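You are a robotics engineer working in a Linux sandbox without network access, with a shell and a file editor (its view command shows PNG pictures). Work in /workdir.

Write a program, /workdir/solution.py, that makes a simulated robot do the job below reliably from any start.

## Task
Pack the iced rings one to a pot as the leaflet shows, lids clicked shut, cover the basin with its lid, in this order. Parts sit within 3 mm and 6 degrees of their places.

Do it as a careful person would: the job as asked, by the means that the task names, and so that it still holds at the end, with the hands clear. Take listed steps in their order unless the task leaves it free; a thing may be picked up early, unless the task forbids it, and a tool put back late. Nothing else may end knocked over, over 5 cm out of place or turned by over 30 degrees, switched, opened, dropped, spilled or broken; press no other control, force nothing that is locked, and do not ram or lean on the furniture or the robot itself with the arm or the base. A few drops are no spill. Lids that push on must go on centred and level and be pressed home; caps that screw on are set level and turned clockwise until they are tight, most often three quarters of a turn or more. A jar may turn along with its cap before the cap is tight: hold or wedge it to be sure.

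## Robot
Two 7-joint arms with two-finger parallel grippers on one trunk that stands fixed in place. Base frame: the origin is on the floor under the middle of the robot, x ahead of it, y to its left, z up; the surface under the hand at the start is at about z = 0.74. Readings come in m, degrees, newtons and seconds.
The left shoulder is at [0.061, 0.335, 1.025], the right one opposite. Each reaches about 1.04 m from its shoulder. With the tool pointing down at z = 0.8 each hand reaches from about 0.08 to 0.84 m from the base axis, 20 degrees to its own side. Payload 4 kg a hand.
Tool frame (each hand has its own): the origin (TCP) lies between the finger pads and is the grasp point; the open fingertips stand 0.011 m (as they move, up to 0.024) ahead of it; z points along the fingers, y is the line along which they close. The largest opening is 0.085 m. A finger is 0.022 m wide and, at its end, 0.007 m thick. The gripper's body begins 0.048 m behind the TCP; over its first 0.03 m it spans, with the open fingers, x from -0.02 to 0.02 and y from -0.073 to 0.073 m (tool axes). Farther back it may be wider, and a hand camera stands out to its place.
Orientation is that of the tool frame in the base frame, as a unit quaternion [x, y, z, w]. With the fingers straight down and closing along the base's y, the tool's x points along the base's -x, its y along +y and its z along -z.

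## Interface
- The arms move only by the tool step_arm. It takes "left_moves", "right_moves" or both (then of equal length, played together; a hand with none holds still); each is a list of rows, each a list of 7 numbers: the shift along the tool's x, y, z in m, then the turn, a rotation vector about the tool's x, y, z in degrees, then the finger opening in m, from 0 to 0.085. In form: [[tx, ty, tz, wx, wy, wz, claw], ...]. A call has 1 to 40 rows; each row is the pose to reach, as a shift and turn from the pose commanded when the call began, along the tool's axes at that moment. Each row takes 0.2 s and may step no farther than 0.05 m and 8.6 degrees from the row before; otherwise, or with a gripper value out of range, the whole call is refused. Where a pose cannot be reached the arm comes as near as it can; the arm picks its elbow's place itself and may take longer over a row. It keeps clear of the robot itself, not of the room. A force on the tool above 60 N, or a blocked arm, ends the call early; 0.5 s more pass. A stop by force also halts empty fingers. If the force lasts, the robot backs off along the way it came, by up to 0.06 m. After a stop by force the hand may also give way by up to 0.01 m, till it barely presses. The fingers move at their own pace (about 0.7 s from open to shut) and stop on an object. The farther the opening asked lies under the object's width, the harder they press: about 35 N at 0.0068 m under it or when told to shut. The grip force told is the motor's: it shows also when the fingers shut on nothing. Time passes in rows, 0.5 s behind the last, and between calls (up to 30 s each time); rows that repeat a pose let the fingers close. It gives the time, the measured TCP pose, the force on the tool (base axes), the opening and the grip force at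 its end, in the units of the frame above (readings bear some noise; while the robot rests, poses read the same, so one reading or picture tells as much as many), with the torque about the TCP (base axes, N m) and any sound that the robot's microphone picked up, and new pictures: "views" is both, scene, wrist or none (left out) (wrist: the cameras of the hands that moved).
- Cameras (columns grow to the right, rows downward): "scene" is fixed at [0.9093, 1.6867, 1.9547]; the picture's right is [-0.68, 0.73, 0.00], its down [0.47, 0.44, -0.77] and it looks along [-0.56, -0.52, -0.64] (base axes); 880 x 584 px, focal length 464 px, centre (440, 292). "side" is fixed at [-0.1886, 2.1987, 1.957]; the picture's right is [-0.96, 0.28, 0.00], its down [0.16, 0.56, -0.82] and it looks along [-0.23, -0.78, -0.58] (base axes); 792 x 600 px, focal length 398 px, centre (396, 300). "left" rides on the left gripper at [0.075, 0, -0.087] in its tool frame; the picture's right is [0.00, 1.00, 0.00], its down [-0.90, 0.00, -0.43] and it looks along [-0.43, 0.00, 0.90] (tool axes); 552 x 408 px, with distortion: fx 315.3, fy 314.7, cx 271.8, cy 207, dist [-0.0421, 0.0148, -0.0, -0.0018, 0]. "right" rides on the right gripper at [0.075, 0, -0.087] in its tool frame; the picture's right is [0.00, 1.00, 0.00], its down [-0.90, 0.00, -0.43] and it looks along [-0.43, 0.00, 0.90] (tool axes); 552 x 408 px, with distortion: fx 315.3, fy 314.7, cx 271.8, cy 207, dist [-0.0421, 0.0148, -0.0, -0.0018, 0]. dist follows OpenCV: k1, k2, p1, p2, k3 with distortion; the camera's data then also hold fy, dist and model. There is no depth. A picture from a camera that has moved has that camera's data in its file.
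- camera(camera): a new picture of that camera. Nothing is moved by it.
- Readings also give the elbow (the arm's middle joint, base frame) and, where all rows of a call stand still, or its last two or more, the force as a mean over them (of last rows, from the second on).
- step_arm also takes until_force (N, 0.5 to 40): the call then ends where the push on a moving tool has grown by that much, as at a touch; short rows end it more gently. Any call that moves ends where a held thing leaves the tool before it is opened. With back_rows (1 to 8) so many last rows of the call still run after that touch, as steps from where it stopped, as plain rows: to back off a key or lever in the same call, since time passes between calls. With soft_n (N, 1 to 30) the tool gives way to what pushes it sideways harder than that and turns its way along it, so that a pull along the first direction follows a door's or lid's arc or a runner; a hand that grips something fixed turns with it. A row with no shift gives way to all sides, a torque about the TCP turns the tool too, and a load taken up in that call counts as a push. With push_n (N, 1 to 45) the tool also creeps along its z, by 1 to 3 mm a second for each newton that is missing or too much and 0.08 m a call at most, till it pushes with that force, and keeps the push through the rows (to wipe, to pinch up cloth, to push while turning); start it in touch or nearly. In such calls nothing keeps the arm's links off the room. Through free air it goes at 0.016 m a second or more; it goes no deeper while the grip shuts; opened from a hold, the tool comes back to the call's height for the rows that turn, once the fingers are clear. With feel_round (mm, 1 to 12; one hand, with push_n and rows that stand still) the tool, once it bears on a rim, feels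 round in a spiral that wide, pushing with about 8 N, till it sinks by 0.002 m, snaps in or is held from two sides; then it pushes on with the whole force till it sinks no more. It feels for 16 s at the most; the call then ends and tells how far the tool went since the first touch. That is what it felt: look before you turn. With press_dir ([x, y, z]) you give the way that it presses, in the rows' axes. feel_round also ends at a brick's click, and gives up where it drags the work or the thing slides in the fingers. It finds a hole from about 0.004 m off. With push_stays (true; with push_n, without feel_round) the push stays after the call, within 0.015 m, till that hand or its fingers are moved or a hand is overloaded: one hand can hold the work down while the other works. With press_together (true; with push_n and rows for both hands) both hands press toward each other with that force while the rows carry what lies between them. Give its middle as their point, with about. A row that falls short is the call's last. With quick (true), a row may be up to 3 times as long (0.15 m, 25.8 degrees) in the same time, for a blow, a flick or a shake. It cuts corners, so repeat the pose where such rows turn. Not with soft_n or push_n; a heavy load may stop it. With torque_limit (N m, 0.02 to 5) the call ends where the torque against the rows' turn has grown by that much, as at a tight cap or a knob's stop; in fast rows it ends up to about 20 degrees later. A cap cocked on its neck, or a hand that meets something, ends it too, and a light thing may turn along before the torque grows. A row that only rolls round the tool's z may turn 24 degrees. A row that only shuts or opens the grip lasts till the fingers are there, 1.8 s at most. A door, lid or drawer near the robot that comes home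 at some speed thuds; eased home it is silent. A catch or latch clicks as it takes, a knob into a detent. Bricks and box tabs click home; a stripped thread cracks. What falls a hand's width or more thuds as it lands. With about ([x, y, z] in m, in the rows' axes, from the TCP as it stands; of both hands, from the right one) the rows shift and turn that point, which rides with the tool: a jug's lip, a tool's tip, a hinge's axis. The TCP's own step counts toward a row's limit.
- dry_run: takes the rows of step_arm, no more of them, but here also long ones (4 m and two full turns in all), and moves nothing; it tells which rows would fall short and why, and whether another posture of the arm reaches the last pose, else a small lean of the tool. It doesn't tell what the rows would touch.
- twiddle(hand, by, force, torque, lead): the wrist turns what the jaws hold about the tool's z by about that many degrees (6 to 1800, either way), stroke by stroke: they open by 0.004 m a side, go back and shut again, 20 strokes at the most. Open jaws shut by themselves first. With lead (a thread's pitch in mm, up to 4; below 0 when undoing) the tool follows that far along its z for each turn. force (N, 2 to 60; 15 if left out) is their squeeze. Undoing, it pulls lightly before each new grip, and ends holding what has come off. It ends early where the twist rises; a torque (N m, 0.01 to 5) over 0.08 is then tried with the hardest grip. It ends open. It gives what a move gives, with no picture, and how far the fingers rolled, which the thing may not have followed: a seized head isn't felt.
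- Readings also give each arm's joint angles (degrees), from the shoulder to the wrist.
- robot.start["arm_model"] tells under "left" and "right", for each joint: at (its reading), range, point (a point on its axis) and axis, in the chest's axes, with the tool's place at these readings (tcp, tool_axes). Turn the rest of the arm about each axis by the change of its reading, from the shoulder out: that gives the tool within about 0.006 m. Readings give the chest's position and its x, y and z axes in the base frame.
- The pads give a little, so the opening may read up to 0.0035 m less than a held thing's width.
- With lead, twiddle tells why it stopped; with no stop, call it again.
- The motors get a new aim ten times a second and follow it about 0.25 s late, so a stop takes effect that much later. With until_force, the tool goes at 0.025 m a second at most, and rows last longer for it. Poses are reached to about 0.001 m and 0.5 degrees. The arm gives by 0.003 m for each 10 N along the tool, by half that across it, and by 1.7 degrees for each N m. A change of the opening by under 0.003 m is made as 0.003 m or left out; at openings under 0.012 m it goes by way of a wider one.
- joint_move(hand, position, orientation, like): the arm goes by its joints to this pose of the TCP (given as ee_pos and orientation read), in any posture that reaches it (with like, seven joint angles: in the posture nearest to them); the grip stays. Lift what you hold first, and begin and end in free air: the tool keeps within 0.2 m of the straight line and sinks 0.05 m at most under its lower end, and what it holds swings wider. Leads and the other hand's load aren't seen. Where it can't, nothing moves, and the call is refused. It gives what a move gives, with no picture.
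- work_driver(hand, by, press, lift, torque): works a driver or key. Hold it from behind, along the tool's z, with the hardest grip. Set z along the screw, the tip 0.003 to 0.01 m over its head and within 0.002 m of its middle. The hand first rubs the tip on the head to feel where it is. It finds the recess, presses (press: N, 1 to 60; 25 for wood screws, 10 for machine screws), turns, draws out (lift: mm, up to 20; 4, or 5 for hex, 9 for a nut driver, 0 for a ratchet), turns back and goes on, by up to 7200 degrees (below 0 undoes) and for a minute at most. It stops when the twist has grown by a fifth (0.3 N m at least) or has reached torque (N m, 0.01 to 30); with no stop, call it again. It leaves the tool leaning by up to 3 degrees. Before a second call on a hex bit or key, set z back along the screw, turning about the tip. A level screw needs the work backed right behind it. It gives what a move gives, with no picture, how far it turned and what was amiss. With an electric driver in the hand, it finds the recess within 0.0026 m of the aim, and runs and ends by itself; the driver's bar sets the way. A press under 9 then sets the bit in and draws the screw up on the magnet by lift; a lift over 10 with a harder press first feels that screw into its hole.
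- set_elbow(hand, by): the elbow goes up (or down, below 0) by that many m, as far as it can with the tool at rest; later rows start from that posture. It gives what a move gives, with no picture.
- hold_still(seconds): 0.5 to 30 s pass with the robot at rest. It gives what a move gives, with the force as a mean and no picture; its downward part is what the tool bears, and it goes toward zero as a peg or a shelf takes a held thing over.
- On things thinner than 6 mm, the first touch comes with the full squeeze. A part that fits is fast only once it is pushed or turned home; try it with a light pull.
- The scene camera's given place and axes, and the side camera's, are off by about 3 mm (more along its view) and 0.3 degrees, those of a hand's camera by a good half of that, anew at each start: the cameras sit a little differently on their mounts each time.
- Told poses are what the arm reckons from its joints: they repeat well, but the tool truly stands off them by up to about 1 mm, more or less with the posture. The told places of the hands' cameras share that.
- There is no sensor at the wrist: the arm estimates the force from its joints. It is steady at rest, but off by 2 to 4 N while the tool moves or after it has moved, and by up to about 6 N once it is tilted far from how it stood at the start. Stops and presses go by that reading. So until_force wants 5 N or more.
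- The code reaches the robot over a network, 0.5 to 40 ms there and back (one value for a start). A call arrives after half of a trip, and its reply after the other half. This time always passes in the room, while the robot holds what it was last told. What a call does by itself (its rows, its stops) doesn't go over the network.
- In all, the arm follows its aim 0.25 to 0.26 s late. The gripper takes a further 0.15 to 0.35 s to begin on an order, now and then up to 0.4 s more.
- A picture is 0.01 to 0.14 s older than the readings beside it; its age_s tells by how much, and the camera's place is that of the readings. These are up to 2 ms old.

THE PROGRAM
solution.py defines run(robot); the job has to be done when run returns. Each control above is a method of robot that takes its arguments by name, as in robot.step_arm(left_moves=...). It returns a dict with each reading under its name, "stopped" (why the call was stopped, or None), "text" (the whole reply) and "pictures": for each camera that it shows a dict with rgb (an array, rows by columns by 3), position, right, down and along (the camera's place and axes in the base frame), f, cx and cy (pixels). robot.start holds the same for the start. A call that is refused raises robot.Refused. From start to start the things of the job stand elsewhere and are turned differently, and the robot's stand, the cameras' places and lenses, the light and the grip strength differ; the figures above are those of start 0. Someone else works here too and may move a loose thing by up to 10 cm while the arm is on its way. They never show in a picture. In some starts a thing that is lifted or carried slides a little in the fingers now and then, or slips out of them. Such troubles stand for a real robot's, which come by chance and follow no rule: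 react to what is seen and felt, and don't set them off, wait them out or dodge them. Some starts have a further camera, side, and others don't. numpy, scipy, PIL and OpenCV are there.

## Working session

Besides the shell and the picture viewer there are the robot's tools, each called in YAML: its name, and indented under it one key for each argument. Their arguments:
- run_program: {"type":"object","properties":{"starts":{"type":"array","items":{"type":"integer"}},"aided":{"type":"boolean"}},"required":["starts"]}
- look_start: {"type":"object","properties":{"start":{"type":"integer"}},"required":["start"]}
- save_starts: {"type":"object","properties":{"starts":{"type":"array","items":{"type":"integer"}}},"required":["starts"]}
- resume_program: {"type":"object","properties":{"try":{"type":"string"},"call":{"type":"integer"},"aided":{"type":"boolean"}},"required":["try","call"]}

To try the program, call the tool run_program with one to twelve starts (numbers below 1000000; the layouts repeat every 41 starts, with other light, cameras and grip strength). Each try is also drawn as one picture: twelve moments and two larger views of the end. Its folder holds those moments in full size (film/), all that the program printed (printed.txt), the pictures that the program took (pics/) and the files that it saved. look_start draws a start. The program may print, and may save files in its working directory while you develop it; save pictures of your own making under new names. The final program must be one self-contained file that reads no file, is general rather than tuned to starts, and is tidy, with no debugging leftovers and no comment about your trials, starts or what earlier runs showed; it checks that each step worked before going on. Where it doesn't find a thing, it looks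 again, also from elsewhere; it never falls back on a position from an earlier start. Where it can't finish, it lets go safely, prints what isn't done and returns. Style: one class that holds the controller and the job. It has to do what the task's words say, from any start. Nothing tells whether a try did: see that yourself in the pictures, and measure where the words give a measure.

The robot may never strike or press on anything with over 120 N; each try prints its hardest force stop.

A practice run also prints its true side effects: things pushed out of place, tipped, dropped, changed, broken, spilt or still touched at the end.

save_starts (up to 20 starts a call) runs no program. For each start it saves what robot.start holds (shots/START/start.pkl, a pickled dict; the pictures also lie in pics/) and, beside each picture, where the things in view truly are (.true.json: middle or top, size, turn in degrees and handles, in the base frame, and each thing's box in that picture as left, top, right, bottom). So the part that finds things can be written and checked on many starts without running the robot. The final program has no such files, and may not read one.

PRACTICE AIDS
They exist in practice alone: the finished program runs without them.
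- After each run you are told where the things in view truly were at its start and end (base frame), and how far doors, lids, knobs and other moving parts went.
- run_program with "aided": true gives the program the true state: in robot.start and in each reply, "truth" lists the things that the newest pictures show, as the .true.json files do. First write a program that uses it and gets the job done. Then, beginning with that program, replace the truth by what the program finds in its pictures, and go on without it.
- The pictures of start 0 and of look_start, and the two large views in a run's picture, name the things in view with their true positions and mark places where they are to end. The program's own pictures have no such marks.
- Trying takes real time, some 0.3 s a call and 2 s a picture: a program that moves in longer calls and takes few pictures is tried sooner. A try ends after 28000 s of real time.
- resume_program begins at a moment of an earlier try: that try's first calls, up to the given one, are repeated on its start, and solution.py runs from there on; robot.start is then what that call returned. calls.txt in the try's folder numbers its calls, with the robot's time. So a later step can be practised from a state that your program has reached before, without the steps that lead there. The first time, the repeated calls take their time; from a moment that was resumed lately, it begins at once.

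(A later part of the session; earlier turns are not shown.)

```bash
cd /workdir && wc -l src/*.py && cat src/p1_head.py src/p2_control.py
```

```text
  213 src/p1_head.py
  204 src/p2_control.py
  136 src/p3_vision.py
  172 src/p4_find.py
  372 src/p5_job.py
 1097 total
"""Packs the iced rings into lidded pots on the filling board, sets the sign up and covers the basin.

Everything is located with the two hand cameras, by fitting the things' edges to the pictures.
Poses are 4 x 4 matrices in the base frame; lengths are in metres and angles in degrees.
A hand's pose has its origin at the TCP, x towards the camera and z from the fingers to the wrist.
"""
import itertools
from functools import partial
from types import SimpleNamespace

import cv2
import numpy as np
from numpy.linalg import inv, norm
from scipy.optimize import least_squares
from scipy.spatial.transform import Rotation

UP = np.array([0.0, 0.0, 1.0])


def pose(position=(0, 0, 0), yaw=0.0, pitch=0.0):
    matrix = np.eye(4)
    matrix[:3, :3] = Rotation.from_euler("ZY", [yaw, -pitch], degrees=True).as_matrix()
    matrix[:3, 3] = position
    return matrix


def nudged(matrix, shift, turn=(0, 0, 0)):
    """The pose shifted, and turned about its own origin by a rotation vector, both in outer axes."""
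    result = matrix.copy()
    result[:3, 3] += shift
    result[:3, :3] = Rotation.from_rotvec(turn).as_matrix() @ matrix[:3, :3]
    return result


def change(start, goal):
    """The shift and the turn that nudge one pose to another."""
    return goal[:3, 3] - start[:3, 3], Rotation.from_matrix(goal[:3, :3] @ start[:3, :3].T).as_rotvec()


def apply(matrix, points):
    return np.asarray(points, float) @ matrix[:3, :3].T + matrix[:3, 3]


def yaw_of(matrix):
    return np.degrees(np.arctan2(-matrix[0, 1], matrix[1, 1]))


def apart(a, b):
    """The level distance between two poses."""
    return norm(a[:2, 3] - b[:2, 3])


def loop(half_x, half_y, radius, z, colour, at=(0, 0), foot=(0, 0), spacing=0.003):
    """Edge points round a level rounded rectangle, in which the colour mix is higher than outside.

    foot (outwards, upwards) leads to the lower edge of the wall, which is the outline where the wall shows.
    Each row holds five vectors: point, foot point, outward normal, tangent and colour mix.
    """
    rows = []
    for quarter in range(4):
        a, b = (half_x, half_y) if quarter % 2 == 0 else (half_y, half_x)
        count = int(2 * (b - radius) / spacing)
        part = [(a, (b - radius) * (2 * (i + 0.5) / count - 1), 1, 0) for i in range(count)]
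        count = int(np.pi / 2 * radius / spacing)
        for angle in (np.arange(count) + 0.5) / max(count, 1) * np.pi / 2:
            c, s = np.cos(angle), np.sin(angle)
            part.append((a - radius + radius * c, b - radius + radius * s, c, s))
        turn = pose(yaw=90 * quarter)[:3, :3]
        for x, y, c, s in part:
            point, normal = turn @ [x, y, z] + [*at, 0], turn @ [c, s, 0]
            rows.append([point, point + foot[0] * normal + foot[1] * UP, normal, np.cross(UP, normal), colour])
    return np.array(rows)


def circle(radius, z, colour, at=(0, 0), foot=(0, 0), spacing=0.003):
    return loop(radius, radius, radius, z, colour, at, foot, spacing)


def sides(rows):
    """A loop's far, left, near and right side."""
    quarter = np.rint(np.arctan2(rows[:, 2, 1], rows[:, 2, 0]) / (np.pi / 2)) % 4
    return [rows[quarter == index] for index in range(4)]


def upright(rows):
    """Level edges stood up to face the robot, so that their x points up."""
    return np.concatenate([apply(pose(pitch=90), rows[:, :4]), rows[:, 4:]], axis=1)


def shape(*parts, contrast, needs, slack=1.0, rough=0.0, hints=()):
    """Edges to fit, with the least step in colour that counts and the share of each part that has to be found.

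    slack (pixels) and rough (metres) tell how far a found edge may lie from the model's.
    Hints are edges that help the fit where they are found, but need not be.
    """
    rows = np.vstack([*parts, *hints])
    labels = np.repeat(np.arange(len(parts) + len(hints)), [len(part) for part in (*parts, *hints)])
    return SimpleNamespace(**dict(zip(("points", "feet", "normals", "tangents", "colours"), rows.swapaxes(0, 1))),
                           parts=[labels == index for index in range(len(parts))],
                           contrast=contrast, needs=needs, slack=slack, rough=rough)


def block(half_x, half_y, radius, top, wall=None, at=(0, 0)):
    """An upright prism on a rounded rectangle, or the wall of that thickness round it."""
    return SimpleNamespace(half=np.array([half_x, half_y]), radius=radius, top=top, wall=wall, at=at)


def outside(solid, points):
    """How far points lie outside a block, sideways; below 0 within it."""
    corner = np.abs(points[..., :2] - solid.at) - solid.half + solid.radius
    distance = norm(np.maximum(corner, 0), axis=-1) + np.minimum(corner.max(-1), 0) - solid.radius
    return distance if solid.wall is None else np.maximum(-distance, distance - solid.wall)


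def fingertip(opening):
    """How far the fingertips stand ahead of the TCP."""
    return 0.011 + 0.055 * (np.sqrt(1 - ((opening / 2 - 0.007) / 0.055) ** 2) - 0.766)


def gripper(opening):
    """The corners of the gripper's convex parts: pad, link and knuckle on either side."""
    half, tip = opening / 2, fingertip(opening)
    parts = [(0.011, [(half + y, z - tip) for y in (0, 0.007) for z in (0, 0.038)]),
             (0.0135, [(half + y, z - tip) for y, z in ((0, 0.04), (0.013, 0.035), (0.032, 0.047), (0.032, 0.056))]),
             (0.02, [(half + 0.002, 0.04 - tip), (half + 0.014, 0.044 - tip), (0.012, 0.06), (0.07, 0.055)])]
    return [np.array([(x, side * y, z) for x in (-width, width) for y, z in outline])
            for width, outline in parts for side in (-1, 1)]


# The robot and the table.
FLIP = np.diag([1.0, -1.0, -1.0, 1.0])
SHOULDER = {"left": np.array([0.061, 0.335, 1.025]), "right": np.array([0.061, -0.335, 1.025])}
REST = {"left": pose((0.46, 0.40, 1.09), 0, 10), "right": pose((0.46, -0.22, 1.09), 0, 10)}
POSTURE = [0, 15, 0, 100, 0, 55, 0]
WRIST = np.array([0, 0, 0.3095])
UPPER_ARM, FOREARM = 0.4208, 0.3143
REACH = (0.29, 0.725)
CAMERA, SIGHT = np.array([0.075, 0, 0.087]), np.array([-0.43, 0, -0.903])
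OPEN = 0.085
TABLE = 0.74
HEADROOM = 0.818

# The leaflet: the wells in the board's frame, with the ring that each is to get, and the sign's slot.
WELLS = [(x, y) for x in (0.03, -0.05) for y in (0.08, 0, -0.08)]
ICING = ["pink", "green", "white", "white", "pink", "green"]
WELL_DEPTH = 0.010
POT_FLOOR, LID_TOP, COVER_SEAT = 0.0035, 0.036, -0.001
SLOT = (0.078, 0)

# Colour mixes (red, green, blue) that set a thing off from what lies round it.
WOOD, DARK, AMBER, CREAM = (1, -0.3, -0.4), (-0.6, -0.4, 0), (0.45, 0, -1), (0.7, 0.5, -0.2)

BOARD_EDGES = sides(loop(0.092, 0.125, 0, 0, WOOD, spacing=0.005))
SLOT_EDGES = loop(0.0019, 0.0355, 0, 0, DARK, at=SLOT)
WELL_EDGES = [circle(0.0255, 0, DARK, at=well, spacing=0.004) for well in WELLS]
SIGN_EDGES = sides(loop(0.0015, 0.035, 0, 0, CREAM, spacing=0.001))
POT_EDGES = np.vstack([circle(0.0261, 0, AMBER, foot=(-0.0035, -0.025)), circle(0.0249, 0, (-0.3, -0.7, 0))])
ROUND = range(0, 360, 10)

# The kinds of things. height: of the origin over what the thing stands on; floor: height of what it offers
# to stand on, from its origin; yaws: how it may lie; turns: those that leave it the same; flats: the ways
# that the fingers fit it; depth: of the fingertips under the origin; gap, width, squeeze: finger openings.
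BOARD = SimpleNamespace(
    name="board", height=0.017, floor=0, yaws=range(-30, 31, 3), solids=[block(0.092, 0.125, 0, 0)])
TRAY = SimpleNamespace(
    name="tray", height=0.010, floor=-0.006, yaws=range(-30, 31, 3),
    model=shape(loop(0.190, 0.139, 0.0106, 0, (0.6, -1, 0), spacing=0.006), contrast=2, needs=0.4, slack=1.5),
    solids=[block(0.182, 0.131, 0.004, 0.002, wall=0.008), block(0.011, 0.045, 0, 0.008, at=(0.164, 0))])
BASIN = SimpleNamespace(
    name="basin", height=0.0564, floor=-0.0534, yaws=range(0, 180, 3),
    model=shape(*sides(loop(0.1382, 0.0867, 0.0213, 0, (0, -0.5, -0.5), spacing=0.005)),
                contrast=2, needs=0.5, slack=1.5),
    solids=[block(0.126, 0.078, 0.02, 0.002, wall=0.03), block(0.119, 0.073, 0.02, -0.010, wall=0.01),
            block(0.113, 0.068, 0.02, -0.024, wall=0.01), block(0.106, 0.064, 0.015, -0.038, wall=0.01)])
COVER = SimpleNamespace(
    name="basin lid", height=0.0044, yaws=range(0, 180, 3), turns=(0, 180), flats=range(0, 180, 15),
    model=shape(*sides(loop(0.1345, 0.0835, 0.0206, 0, (-1, 0, 1), spacing=0.005)),
                contrast=4, needs=0.5, slack=2),
    solids=[block(0.1345, 0.0835, 0.02, 0.008), block(0.11, 0.06, 0.02, 0.024), block(0.013, 0.013, 0.013, 0.043)],
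    pitches=(24, 16, 8, 32), depth=-0.030, gap=0.045, width=0.026, squeeze=0.018)
SIGN = SimpleNamespace(
    name="sign", kept=0.164, height=0.060, yaws=range(-30, 31, 3), turns=(0,), flats=(0,),
    model=shape(*SIGN_EDGES, contrast=3, needs=0.6), solids=[block(0.003, 0.035, 0, 0)],
    pitches=(52, 47, 57, 62), depth=0.030, gap=OPEN, width=0.070, squeeze=0.067)
POT = SimpleNamespace(
    name="pot", kept=-0.1, height=0.025, yaws=(0,), turns=ROUND, flats=(0,),
    model=shape(POT_EDGES, contrast=2.5, needs=0.5, slack=1.5),
    solids=[block(0.0263, 0.0263, 0.0263, 0)],
    pitches=(30, 36, 24, 42, 18, 48, 12), depth=0.008, gap=0.066, width=0.0515, squeeze=0.048)
LID = SimpleNamespace(
    name="lid", kept=0.05, height=0.016, yaws=(0,), turns=ROUND, flats=(0,),
    model=shape(circle(0.0258, 0, (0.33, 0.33, 0.33), foot=(0.001, -0.012)), contrast=1, needs=0.6, slack=2),
    solids=[block(0.0295, 0.0295, 0.0295, 0)],
    pitches=(36, 30, 42, 24, 48), depth=0.012, gap=0.070, width=0.0592, squeeze=0.054)
RING = SimpleNamespace(
    name="ring", kept=0, height=0.008, yaws=(0,), turns=ROUND, flats=(0,),
    model=shape(circle(0.018, 0, (1, 0.3, -0.7), spacing=0.002), contrast=4, needs=0.65, slack=1, rough=0.001),
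    solids=[block(0.0185, 0.0185, 0.0185, 0.007)],
    pitches=(24, 30, 18, 36, 12, 42), depth=0.004, gap=0.047, width=0.0365, squeeze=0.0335)

# How things look over the board.
EMPTY_POT = shape(np.vstack([POT_EDGES, circle(0.0225, -0.0225, (-0.65, 1, 0))]), contrast=1.5, needs=0.45, slack=1.5)
RING_IN_POT = shape(circle(0.0182, 0, (-0.7, -0.2, 1), spacing=0.002), contrast=3, needs=0.6, slack=1.5, rough=0.0012)
LID_ON_POT = shape(circle(0.0295, -0.006, (-0.6, 0, 1), foot=(0, -0.01)), contrast=2, needs=0.5, slack=2)
SLOT_ALONE = shape(SLOT_EDGES, contrast=3, needs=0.5, slack=1.5)
SIGN_TOP = sides(loop(0.0015, 0.035, 0, 0, (0, 0.3, 0.7), spacing=0.001))
SIGN_FACE = shape(SIGN_TOP[2], *[upright(circle(0.0083, 0.0015, colour, at=(-0.0322, y), spacing=0.001))
                                 for y, colour in ((0.0195, (0.6, -1, 0.4)), (0, (-1, 1, 0)))],
                  hints=SIGN_TOP[1::2], contrast=1, needs=0.5, slack=1.5)
KNOB = shape(circle(0.0118, 0.041, (0.3, 0.5, 0.2), spacing=0.0015), contrast=2, needs=0.5, slack=1, rough=0.001)
COVER_ASKEW = SimpleNamespace(**{**vars(COVER), "model": KNOB, "depth": -0.034})


class Packer:
    """The controller and the job."""

    def __init__(self, robot):
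        self.robot = robot
        self.state = robot.start
        self.aim = {hand: self.tool(hand) for hand in SHOULDER}
        self.opening = dict.fromkeys(SHOULDER, OPEN)
        self.mount = dict.fromkeys(SHOULDER, np.eye(4))
        self.busy = None
        self.load = None
        self.lost = None
        self.clicks = 0
        self.things = []
        self.board = self.tray = self.basin = self.cover = None
        self.rightmost = -0.37
        self.setbacks = 0
        self.chance = np.random.default_rng(0)

    # ------------------------------------------------------------------ moving

    def tool(self, hand):
        turn = Rotation.from_quat(self.state[hand + "_orientation"]).as_rotvec()
        return nudged(np.eye(4), self.state[hand + "_ee_pos"], turn) @ FLIP

    @staticmethod
    def within_reach(hand, tool):
        """The pose, shifted level as far as the wrist needs it."""
        arm = apply(tool, WRIST) - SHOULDER[hand]
        length = np.sqrt(max(np.clip(norm(arm), *REACH) ** 2 - arm[2] ** 2, 0))
        return nudged(tool, [*(arm[:2] * (length / norm(arm[:2]) - 1)), 0])

    @staticmethod
    def elbow(hand, tool):
        """Where the elbow lies when it is in one plane with the shoulder and the hand's axis."""
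        arm = apply(tool, WRIST) - SHOULDER[hand]
        along, out = arm / norm(arm), np.cross(arm, np.cross(tool[:3, 2], arm))
        length = (UPPER_ARM ** 2 - FOREARM ** 2 + arm @ arm) / (2 * norm(arm))
        return SHOULDER[hand] + length * along + np.sqrt(UPPER_ARM ** 2 - length ** 2) * out / norm(out)

    def move(self, hand, *way, opening=None, look=False, stride=0.04, settle=3, **options):
        """Leads the hand through the poses, easing in and out of each; returns the view at the end if asked."""
        self.opening[hand] = self.opening[hand] if opening is None else opening
        poses, start = [], self.aim[hand]
        for goal in way:
            shift, turn = change(start, goal)
            count = int(np.ceil(np.pi / 2 * max(norm(shift) / stride, np.degrees(norm(turn)) / 8) - 0.01))
            shares = (1 - np.cos(np.pi * np.arange(1, count + 1) / max(count, 1))) / 2
            poses += [self.within_reach(hand, nudged(start, share * shift, share * turn)) for share in shares]
            start = goal
        poses += [poses[-1] if poses else self.aim[hand]] * settle
        while poses:
            rows, poses = poses[:40], poses[40:]
            self.play(hand, rows, views="wrist" if look and not poses else "none", **options)
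            if self.state["stopped"]:
                break
        if look:
            picture = self.state["pictures"].get(hand) or self.robot.camera(camera=hand)["pictures"][hand]
            return self.make_view(hand, picture)
        return None

    def play(self, hand, poses, **options):
        """Sends one call of rows, keeps track of the commanded pose and checks that all went as asked."""
        axes = (self.aim[hand] @ FLIP)[:3, :3]
        steps = [change(self.aim[hand], goal) for goal in poses]
        rows = [[*map(float, shift @ axes), *map(float, np.degrees(turn @ axes)), float(self.opening[hand])]
                for shift, turn in steps]
        self.state = self.robot.step_arm(**{hand + "_moves": rows}, **options)
        shift, turn = change(poses[-1], self.tool(hand))
        trust = 1 if self.state["stopped"] or norm(shift) > 0.002 else 0.4
        self.aim[hand] = nudged(poses[-1], trust * shift, trust * turn)
        self.clicks += "snap" in self.state["text"]
        if self.load and self.state[hand + "_finger_force"] < 1.5:
            self.lost, self.load = self.tool(hand) @ self.load.held, None
            raise RuntimeError("the load has left the fingers")
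        if "out of reach" in self.state["text"]:
            raise RuntimeError(f"the {hand} hand fell short")
        if self.state["stopped"] and "push_n" not in options and "as much as was asked" not in self.state["stopped"]:
            raise RuntimeError(f"the {hand} hand was stopped")

    def lower(self, hand, goal, look=False, force=7, stride=0.006):
        """Moves level to the goal and then down to it, but stops at a touch."""
        above = nudged(goal, (self.aim[hand][2, 3] - goal[2, 3]) * UP)
        return self.move(hand, above, goal, look=look, stride=stride, until_force=force)

    def short_of(self, hand, goal):
        return self.tool(hand)[2, 3] - goal[2, 3]

    def rise(self, hand, by, **options):
        return self.move(hand, nudged(self.aim[hand], by * UP), stride=0.02, **options)

    def travel(self, hand, goal, **options):
        """Takes the hand up and over everything, to the goal or, if that is low, to the place above it."""
        if self.busy not in (None, hand):
            self.park()
        self.busy = hand
        hang = 0.03
        if self.load:
            tool = self.aim[hand]
            hang = tool[2, 3] - (tool @ self.load.held)[2, 3] + self.load.thing.kind.height
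        way = [nudged(end, max(0, HEADROOM + hang - end[2, 3]) * UP) for end in (self.aim[hand], goal)]
        return self.move(hand, *way, settle=4, **options)

    def park(self):
        if self.busy:
            self.travel(self.busy, REST[self.busy])
            if self.wound_up(self.busy):
                self.unfold(self.busy)
            self.busy = None

    def wound_up(self, hand):
        joints = np.abs(self.state[hand + "_joint angles"])
        return joints[4] > 80 or joints[6] > 125 or joints[2] > 125

    def unfold(self, hand):
        """Brings the arm, from free air, to its rest pose, if it can in the posture that it works best in."""
        goal = REST[hand] @ FLIP
        try:
            self.state = self.robot.joint_move(hand=hand, position=goal[:3, 3].tolist(), like=POSTURE,
                                               orientation=Rotation.from_matrix(goal[:3, :3]).as_quat().tolist())
            self.aim[hand] = self.tool(hand)
        except self.robot.Refused:
            self.travel(hand, REST[hand])

    @staticmethod
    def bearing(hand, point):
        return np.degrees(np.arctan2(*(point - SHOULDER[hand])[1::-1]))

    def overlook(self, hand, point, distance, yaw=0.0, pitch=25.5):
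        """A view of the point, with the point clear above the fingers in the picture."""
        turn = pose(yaw=yaw, pitch=pitch)
        camera = CAMERA + distance * SIGHT + [0.1 * distance, 0, 0]
        opening = None if self.load and self.load.hand == hand else OPEN
        return self.travel(hand, nudged(turn, point - apply(turn, camera)), opening=opening, look=True)

    # ------------------------------------------------------------------ planning grips

    @staticmethod
    def grip(kind, pitch, flat):
        """The hand's pose in the frame of the thing that it holds."""
        tip, turn = fingertip(kind.width), pose(yaw=flat, pitch=pitch)
        middle = apply(turn, [-0.011 * min(1, pitch / 40), 0, -tip])
        lowest = apply(turn, [-0.011, 0, -tip])
        return nudged(turn, [-middle[0], -middle[1], -lowest[2] - kind.depth])

    @staticmethod
    def touching(tool, point):
        """The pose shifted so that the lowest edge of the shut fingertips is at the point."""
        return nudged(tool, point - apply(tool, [-0.011, 0, -fingertip(0)]))

    def clearance(self, tools, opening, ignore):
        """For each pose, the least distance between the gripper and the known things."""
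        points = [a + share * (b - a) for part in gripper(opening) for a, b in itertools.combinations(part, 2)
                  if a[0] == b[0] or a[1] == b[1] for share in (0, 0.33, 0.67, 1)]
        points += [(0.04 * np.cos(a), 0.04 * np.sin(a), z) for a in np.radians(ROUND[::2]) for z in (0.075, 0.1)]
        points = np.unique(np.round(points, 5), axis=0)
        points = np.array([apply(tool, points) for tool in tools])
        least = np.full(len(tools), 0.02)
        for thing in self.things:
            if thing is ignore or apart(thing.place, tools[0]) > 0.14 + norm(thing.kind.solids[0].half):
                continue
            local = apply(inv(thing.place), points)
            for solid in thing.kind.solids:
                aside, above = outside(solid, local), local[..., 2] - solid.top
                gap = np.hypot(np.maximum(aside, 0), np.maximum(above, 0)) + np.minimum(np.maximum(aside, above), 0)
                least = np.minimum(least, gap.min(1))
        return least

    def best_turn(self, hand, thing, place, grip):
        """The cost and the pose of the easiest way to hold a thing at that place."""
        options = []
        for turn in thing.kind.turns:
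            turned = place @ pose(yaw=turn)
            tool = turned @ grip
            wrist = apply(tool, WRIST)
            twist = (yaw_of(tool) - self.bearing(hand, place[:3, 3]) + 180) % 360 - 180
            if (REACH[0] + 0.01 < norm(wrist - SHOULDER[hand]) < REACH[1] - 0.012 and abs(twist) < 85
                    and min(wrist[1], self.elbow(hand, tool)[1]) > self.rightmost):
                options.append((twist, turned, tool))
        if not options:
            return np.inf, None
        twists, places, tools = zip(*options)
        tightness = np.maximum(0.007 - self.clearance(tools, thing.kind.gap, thing), 0)
        costs = (np.array(twists) / 40) ** 2 + (tightness / 0.002) ** 2
        costs += 0.5 * self.setbacks * self.chance.random(len(costs))
        return costs.min(), places[costs.argmin()]

    def plan(self, things, goal, usual_hand):
        """Chooses the thing, the hand and the grip with which one of the things gets to the goal most easily."""
        kind, best, least = things[0].kind, None, np.inf
        for hand, (rank, pitch), flat in itertools.product(
                sorted(SHOULDER, key=lambda hand: hand != usual_hand), enumerate(kind.pitches), kind.flats):
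            grip, cost = self.grip(kind, pitch, flat), 0.3 * rank + 8 * (hand != usual_hand)
            if cost < least:
                cost += self.best_turn(hand, things[0], goal, grip)[0]
            for thing in things:
                if cost < least:
                    more, place = self.best_turn(hand, thing, thing.place, grip)
                    if cost + more < least:
                        best, least = SimpleNamespace(thing=thing, hand=hand, grip=grip, place=place), cost + more
        if best is None:
            raise RuntimeError(f"no hand reaches both the {kind.name} and its place")
        return best
```

```bash
cd /workdir && cat src/p5_job.py
```

```text
    # ------------------------------------------------------------------ taking and setting down

    def take(self, plan, free):
        """From above the thing: looks at it closely, grips it and checks the grip."""
        hand, thing, kind = plan.hand, plan.thing, plan.thing.kind
        turn = inv(thing.place) @ nudged(plan.place, thing.place[:3, 3] - plan.place[:3, 3])
        hover = nudged(thing.place @ turn @ plan.grip, (kind.solids[-1].top + kind.depth + 0.012) * UP)
        view = self.lower(hand, hover, look=True)
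        seen = self.fit(view, kind.model, thing.place, free)
        if self.short_of(hand, hover) > 0.003 or not seen.good or apart(seen.place, thing.place) > 0.006:
            raise RuntimeError(f"the {kind.name} is not where it was")
        place = seen.place @ turn
        self.lower(hand, place @ plan.grip)
        if self.short_of(hand, place @ plan.grip) > 0.002:
            raise RuntimeError(f"something is in the way at the {kind.name}")
        self.move(hand, opening=kind.squeeze)
        if self.state[hand + "_finger_force"] < 2 or abs(self.state[hand + "_width"] - kind.width) > 0.004:
            raise RuntimeError(f"the {kind.name} is not properly in the fingers")
        held = inv(self.tool(hand)) @ place
        held[1, 3] = 0
        self.forget([thing])
        self.load = SimpleNamespace(thing=thing, hand=hand, held=held, source=self.tool(hand))

    def fetch(self, kind, goal, hand, icing=None):
        """Picks up a pot, a lid or a ring of that icing, in a grip that suits the goal."""
        for _ in range(4):
            plan = self.plan(self.gather(kind, icing), goal, hand)
            before = [thing.place for thing in self.loose(kind)]
            view = self.travel(plan.hand, plan.place @ plan.grip, opening=kind.gap, look=True)
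            found = self.notice(view, kind, plan.place, 0.1)
            if not any(thing is plan.thing for thing in found):
                raise RuntimeError(f"the {kind.name} is not where it was")
            if all(min(apart(thing.place, old) for old in before) < 0.004 for thing in found):
                break
        self.take(plan, "xy")

    def holding_at(self, goal):
        """The hand's pose that has the load at the goal."""
        load = self.load
        _, place = self.best_turn(load.hand, load.thing, goal, inv(load.held))
        if place is None:
            raise RuntimeError(f"the place of the {load.thing.kind.name} is out of reach")
        return place @ inv(load.held)

    def well_pose(self, well, height):
        """The pose at that height over a well's floor, in the middle of the well or of its pot."""
        pot = self.packed(POT, well)
        place = self.board.place @ pose((*well, height - WELL_DEPTH))
        return nudged(place, [*(pot.place - place)[:2, 3], 0]) if pot else place

    def see_pot(self, view, well):
        pot = self.packed(POT, well)
        seen = self.fit(self.unobstructed(view, pot), POT.model, pot.place, "xy", reach=5)
        if seen.good and apart(seen.place, pot.place) < 0.004:
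            pot.place = seen.place

    def line_up(self, well, height, lift, model):
        """Brings the load to hover over a well; returns the hand's pose that has it at that height in the well."""
        load, hand = self.load, self.load.hand
        for _ in range(4):
            tool = self.holding_at(self.well_pose(well, height))
            view = self.travel(hand, nudged(tool, pose(yaw=yaw_of(tool))[:3, 0] * -0.07), look=True)
            if not self.still_there(view, self.board):
                self.find_again(self.board, hand)
                continue
            if self.packed(POT, well):
                self.see_pot(view, well)
            goal = self.well_pose(well, height)
            hover = nudged(tool, goal[:3, 3] - (tool @ load.held)[:3, 3] + lift * UP)
            self.travel(hand, hover)
            view = self.lower(hand, hover, look=True)
            seen = self.fit(view, model, view.tool @ load.held, "xy", reach=14)
            if seen.good:
                load.held = inv(view.tool) @ seen.place
            if self.short_of(hand, hover) < 0.003 and self.still_there(view, self.board):
                return nudged(tool, goal[:3, 3] - (tool @ load.held)[:3, 3])
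        raise RuntimeError(f"the {load.thing.kind.name} cannot be lined up with its place")

    def release(self):
        """Opens the fingers, takes them up and returns the view from there."""
        load, self.load = self.load, None
        self.move(load.hand, self.tool(load.hand), opening=load.thing.kind.gap)
        return self.rise(load.hand, 0.045, look=True)

    def put_back(self):
        if self.load:
            hand, source = self.load.hand, self.load.source
            self.travel(hand, source)
            self.lower(hand, source)
            self.release()

    def recover(self):
        """Frees the hand and takes it up; only the sign, which cannot stand by itself, stays in the fingers."""
        self.forget(self.loose(POT) + self.loose(LID) + self.loose(RING))
        if self.busy and not self.load:
            self.move(self.busy, self.tool(self.busy), opening=min(OPEN, self.state[self.busy + "_width"] + 0.01))
        if self.load and self.load.thing.kind is not SIGN:
            self.put_back()
        if self.busy:
            self.travel(self.busy, self.aim[self.busy])

    # ------------------------------------------------------------------ the job

    def get_ready(self):
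        self.things = []
        self.board = self.tray = self.basin = self.cover = None
        for hand in SHOULDER:
            self.unfold(hand)
        self.board = self.add(BOARD, self.find(BOARD, "right", (0.64, -0.12), radius=0.35))

    def survey(self):
        self.things = [self.board]
        board = self.board.place
        self.basin = self.add(BASIN, self.find(BASIN, "left", apply(board, (-0.1, 0.33, 0))))
        self.cover = self.add(COVER, self.find(COVER, "left", apply(board, (-0.16, 0.05, 0))))
        self.tray = self.add(TRAY, self.find(TRAY, "right", apply(board, (-0.1, -0.26, 0))))
        self.add(SIGN, self.sign_home())
        self.rightmost = min(self.rightmost, self.tray.place[1, 3] - 0.2)

    def inspect(self, well):
        """After a setback: a view from above the well, to tell how far its step has got."""
        hand, middle = self.busy or "right", self.well_pose(well, POT.height)[:3, 3]
        view = self.overlook(hand, middle, 0.2, self.bearing(hand, middle), 33)
        if not self.still_there(view, self.board):
            self.find_again(self.board, hand)
            raise RuntimeError("the board is not where it was")
        return view

    def seated(self, view, kind, well):
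        """The pose of the pot, ring or lid in its place at the well, if the view shows it there."""
        model, height, play = {"pot": (EMPTY_POT, POT.height, 0.003), "lid": (LID_ON_POT, LID_TOP, 0.002),
                               "ring": (RING_IN_POT, POT_FLOOR + RING.height, 0.006)}[kind.name]
        if kind is not POT:
            self.see_pot(view, well)
        goal = self.well_pose(well, height)
        seen = self.fit(view, model, goal, "xy")
        if seen.good and seen.shown > 0.5 and apart(seen.place, goal) < play:
            return seen.place if kind is not RING or self.colour(view, seen.place) != "plain" else None
        return goal if kind is LID and self.clicks else None

    def bring(self, kind, well, carry):
        """Has a thing carried to the well unless it is there already; returns its pose as seen there."""
        place = self.seated(self.inspect(well), kind, well) if self.setbacks else None
        if place is None:
            carry()
            place = self.seated(self.release(), kind, well)
        if place is None:
            self.lost = self.well_pose(well, 0)
            raise RuntimeError(f"the {kind.name} does not sit in its place")
        return place

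    def set_pot(self, well):
        def carry():
            self.fetch(POT, self.well_pose(well, POT.height), "right")
            for _ in range(3):
                tool = self.line_up(well, POT.height, WELL_DEPTH + 0.008, EMPTY_POT)
                self.lower(self.busy, nudged(tool, -0.001 * UP), stride=0.003)
                if self.short_of(self.busy, tool) < 0.006:
                    return
            raise RuntimeError("the pot does not go into its well")

        self.add(POT, self.bring(POT, well, carry), well=well)

    def drag(self, hand, ring, goal):
        """Draws a ring along to the goal, with the shut fingertips in its hole; returns the view afterwards."""
        start = self.aim[hand]
        tool = self.touching(start, ring[:3, 3] + 0.006 * UP)
        self.move(hand, nudged(tool, 0.015 * UP), opening=0, stride=0.02, settle=5)
        self.lower(hand, tool, force=6, stride=0.002)
        self.move(hand, nudged(self.aim[hand], [*(goal - ring)[:2, 3], 0]), stride=0.001)
        self.rise(hand, 0.015)
        return self.move(hand, start, opening=RING.gap, stride=0.02, settle=5, look=True)

    def set_ring(self, well, icing):
        def carry():
            over_rim = POT.height + RING.depth + 0.002
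            self.fetch(RING, self.well_pose(well, over_rim), "left", icing)
            tool = self.line_up(well, over_rim, 0.008, RING_IN_POT)
            self.lower(self.busy, tool, stride=0.003)

        place = self.bring(RING, well, carry)
        for _ in range(4):
            if apart(place, self.well_pose(well, 0)) < 0.0016:
                break
            place = self.seated(self.drag(self.busy, place, self.well_pose(well, 0)), RING, well)
            if place is None:
                raise RuntimeError("the ring has left its place")
        if apart(place, self.well_pose(well, 0)) > 0.003:
            raise RuntimeError("the ring stays off the middle")
        self.add(RING, place, well=well, icing=icing)

    def press(self, hand, lid, force):
        """Presses a lid's middle with the shut fingertips; returns the view afterwards.

        The arm yields outwards under the load, so it aims a little inwards to push straight down.
        """
        start = self.aim[hand]
        tool = self.touching(start, lid[:3, 3])
        down = apply(pose(yaw=self.bearing(hand, lid[:3, 3]), pitch=-14), -UP)
        self.move(hand, nudged(tool, 0.02 * UP), opening=0, stride=0.02, settle=5)
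        self.lower(hand, nudged(tool, 0.002 * UP))
        self.move(hand, settle=14, push_n=force, press_dir=(down @ (tool @ FLIP)[:3, :3]).tolist())
        self.move(hand, nudged(self.aim[hand], -0.05 * down), stride=0.02)
        return self.move(hand, start, opening=LID.gap, stride=0.02, settle=5, look=True)

    def set_lid(self, well):
        def carry():
            self.fetch(LID, self.well_pose(well, LID_TOP), "right")
            tool = self.line_up(well, LID_TOP, 0.012, LID_ON_POT)
            self.lower(self.busy, nudged(tool, -0.0015 * UP), stride=0.003)

        self.clicks = self.clicks if self.setbacks else 0
        place = self.bring(LID, well, carry)
        for force in (16, 24, 32):
            place = self.seated(self.press(self.busy, place, force), LID, well)
            if place is None:
                raise RuntimeError("the lid has left its place")
            if self.clicks:
                self.add(LID, place, well=well)
                return
        raise RuntimeError("the lid does not click shut")

    def sign_home(self):
        return self.standing(SIGN, self.tray.place @ pose((SIGN.kept, 0, 0)))

    def sign_goal(self):
        return self.board.place @ pose((*SLOT, SIGN.height - WELL_DEPTH))

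    def sign_stands(self, view):
        seen = self.fit(view, SIGN_FACE, self.sign_goal(), "xyvw")
        return seen.good and seen.shown > 0.6 and apart(seen.place @ pose((0, 0, -0.05)), self.sign_goal()) < 0.002

    def take_sign(self):
        if self.setbacks:
            self.find_again(self.tray, "right")
        stand = self.sign_home()
        view = self.overlook("right", stand[:3, 3], 0.2 + 0.03 * self.setbacks, yaw_of(stand), 45)
        place = self.spot(view, SIGN, stand, 0.03 + 0.03 * self.setbacks)
        if place is None:
            raise RuntimeError("the sign is not to be seen")
        seen = self.fit(view, SIGN_FACE, place, "xyvw")
        self.forget(self.loose(SIGN))
        plan = self.plan([self.add(SIGN, seen.place if seen.good else place)], self.sign_goal(), "right")
        self.travel(plan.hand, plan.place @ plan.grip, opening=SIGN.gap)
        self.take(plan, "xyw")
        self.rise(plan.hand, 0.025)

    def see_sign(self, view):
        """Notes how the sign sits in the fingers."""
        seen = self.fit(self.unmasked(view), SIGN_FACE, view.tool @ self.load.held, "xyzvw", reach=14)
        if seen.good:
            self.load.held = inv(view.tool) @ seen.place

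    def aim_sign(self):
        """Holds the sign just beyond its slot, where both show; returns the hand's pose that has it in the slot."""
        load = self.load
        beyond = self.sign_goal() @ pose((0.005, 0, WELL_DEPTH + 0.004))
        view = self.lower(load.hand, beyond @ inv(load.held), look=True)
        self.see_sign(view)
        slot = self.fit(self.unobstructed(view), SLOT_ALONE, self.board.place, reach=5)
        if slot.good and slot.shown > 0.5:
            self.shift(self.board, slot.place)
        return self.sign_goal() @ inv(load.held)

    def insert_sign(self):
        hand = self.load.hand
        view = self.travel(hand, nudged(self.holding_at(self.sign_goal()), (-0.06, 0, 0)), look=True)
        self.see_sign(view)
        if not self.still_there(view, self.board):
            self.find_again(self.board, hand)
        self.travel(hand, self.holding_at(self.sign_goal()))
        for offset in (0, 0, -0.0006, 0.0006, -0.0012, 0.0012):
            tool = nudged(self.aim_sign(), (offset, 0, 0))
            self.lower(hand, nudged(tool, -0.002 * UP), stride=0.002, force=6)
            if self.short_of(hand, tool) < 0.004:
                return
            self.rise(hand, 0.008)
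        raise RuntimeError("the sign does not go into its slot")

    def set_sign(self):
        if self.load or not (self.setbacks and self.sign_stands(self.inspect(SLOT))):
            if not self.load:
                self.take_sign()
            self.insert_sign()
            if not self.sign_stands(self.release()):
                raise RuntimeError("the sign does not stand in its slot")
        self.add(SIGN, self.sign_goal(), well=SLOT)

    def peer_past(self, view, thing):
        """A view from where, at about the same height, most of a thing's edge shows past the load."""
        view, points = self.unobstructed(view), apply(thing.place, thing.kind.model.points)
        shifts = itertools.product(np.arange(-0.18, 0.01, 0.02), np.arange(-0.16, 0.17, 0.02), [0.02])
        tools = [self.within_reach(view.hand, nudged(view.tool, shift)) for shift in shifts]
        shown = [self.sample(view.free, self.project(view, points - (tool - view.tool)[:3, 3])[None]).sum()
                 for tool in tools]
        return self.travel(view.hand, tools[np.argmax(shown)], look=True)

    def see_knob(self):
        """The basin lid's pose if it lies on the basin, and whether it sits in its seat there."""
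        goal = nudged(self.basin.place, COVER_SEAT * UP)
        view = self.overlook("left", goal[:3, 3], 0.38, pitch=24)
        seat = self.fit(view, BASIN.model, self.basin.place, reach=5)
        for guess in [goal] + self.search(view, KNOB, goal, 0.1, count=3):
            knob = self.fit(view, KNOB, nudged(goal, (guess - goal)[:3, 3]), "xy")
            if knob.good and self.colour(view, nudged(knob.place, 0.037 * UP)) == "blue":
                return knob.place, seat.good and apart(knob.place, seat.place) < 0.003
        return None, False

    def uncover(self, place):
        """Takes a basin lid that lies askew back to the table."""
        plan = self.plan([self.add(COVER_ASKEW, place)], self.cover.place, "left")
        self.forget([plan.thing])
        self.travel(plan.hand, plan.place @ plan.grip, opening=COVER.gap)
        self.take(plan, "xy")
        self.load.source = self.holding_at(self.cover.place)
        self.put_back()

    def set_cover(self):
        askew = self.see_knob()[0] if self.setbacks else None
        if askew is not None:
            self.uncover(askew)
        self.find_again(self.basin, "left")
        self.find_again(self.cover, "left")
        plan = self.plan([self.cover], self.basin.place, "left")
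        hand = plan.hand
        view = self.travel(hand, nudged(plan.place @ plan.grip, 0.12 * UP), opening=COVER.gap, look=True)
        if not self.still_there(view, self.cover):
            raise RuntimeError("the basin lid is not where it was")
        self.take(plan, "xyw")
        view = self.peer_past(self.travel(hand, self.holding_at(self.basin.place), look=True), self.basin)
        if not self.still_there(view, self.basin):
            raise RuntimeError("the basin is not where it was")
        tool = self.holding_at(nudged(self.basin.place, COVER_SEAT * UP))
        self.travel(hand, tool)
        self.lower(hand, nudged(tool, 0.008 * UP))
        self.lower(hand, nudged(tool, -0.004 * UP), stride=0.002)
        if abs(self.short_of(hand, tool)) > 0.002:
            raise RuntimeError("the basin lid does not sink into its seat")
        self.release()
        if not self.see_knob()[1]:
            raise RuntimeError("the basin lid does not sit in its seat")

    def persist(self, name, step):
        """Carries a step out, and after a setback tries it again."""
        for self.setbacks in range(7):
            try:
                if self.setbacks:
                    self.recover()
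                if self.busy and self.wound_up(self.busy):
                    self.park()
                step()
                return True
            except (RuntimeError, self.robot.Refused) as setback:
                print(f"{name}: {setback}")
        return False

    def work(self):
        steps = [("find the board", self.get_ready)]
        steps += [(f"check the {hand} camera", partial(self.calibrate, hand)) for hand in ("right", "left")]
        steps += [("find the tray and the basin", self.survey)]
        steps += [(f"set pot {n}", partial(self.set_pot, well)) for n, well in enumerate(WELLS, 1)]
        steps += [(f"fill pot {n}", partial(self.set_ring, *ring)) for n, ring in enumerate(zip(WELLS, ICING), 1)]
        steps += [(f"shut pot {n}", partial(self.set_lid, well)) for n, well in enumerate(WELLS, 1)]
        steps += [("set the sign up", self.set_sign), ("cover the basin", self.set_cover)]
        while steps and self.persist(*steps[0]):
            steps.pop(0)
        self.persist("clear the hands", lambda: (self.put_back(), self.park()))
        print("Not done: " + ", ".join(name for name, _ in steps) + "." if steps else "The job is done.")


def run(robot):
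    Packer(robot).work()
```

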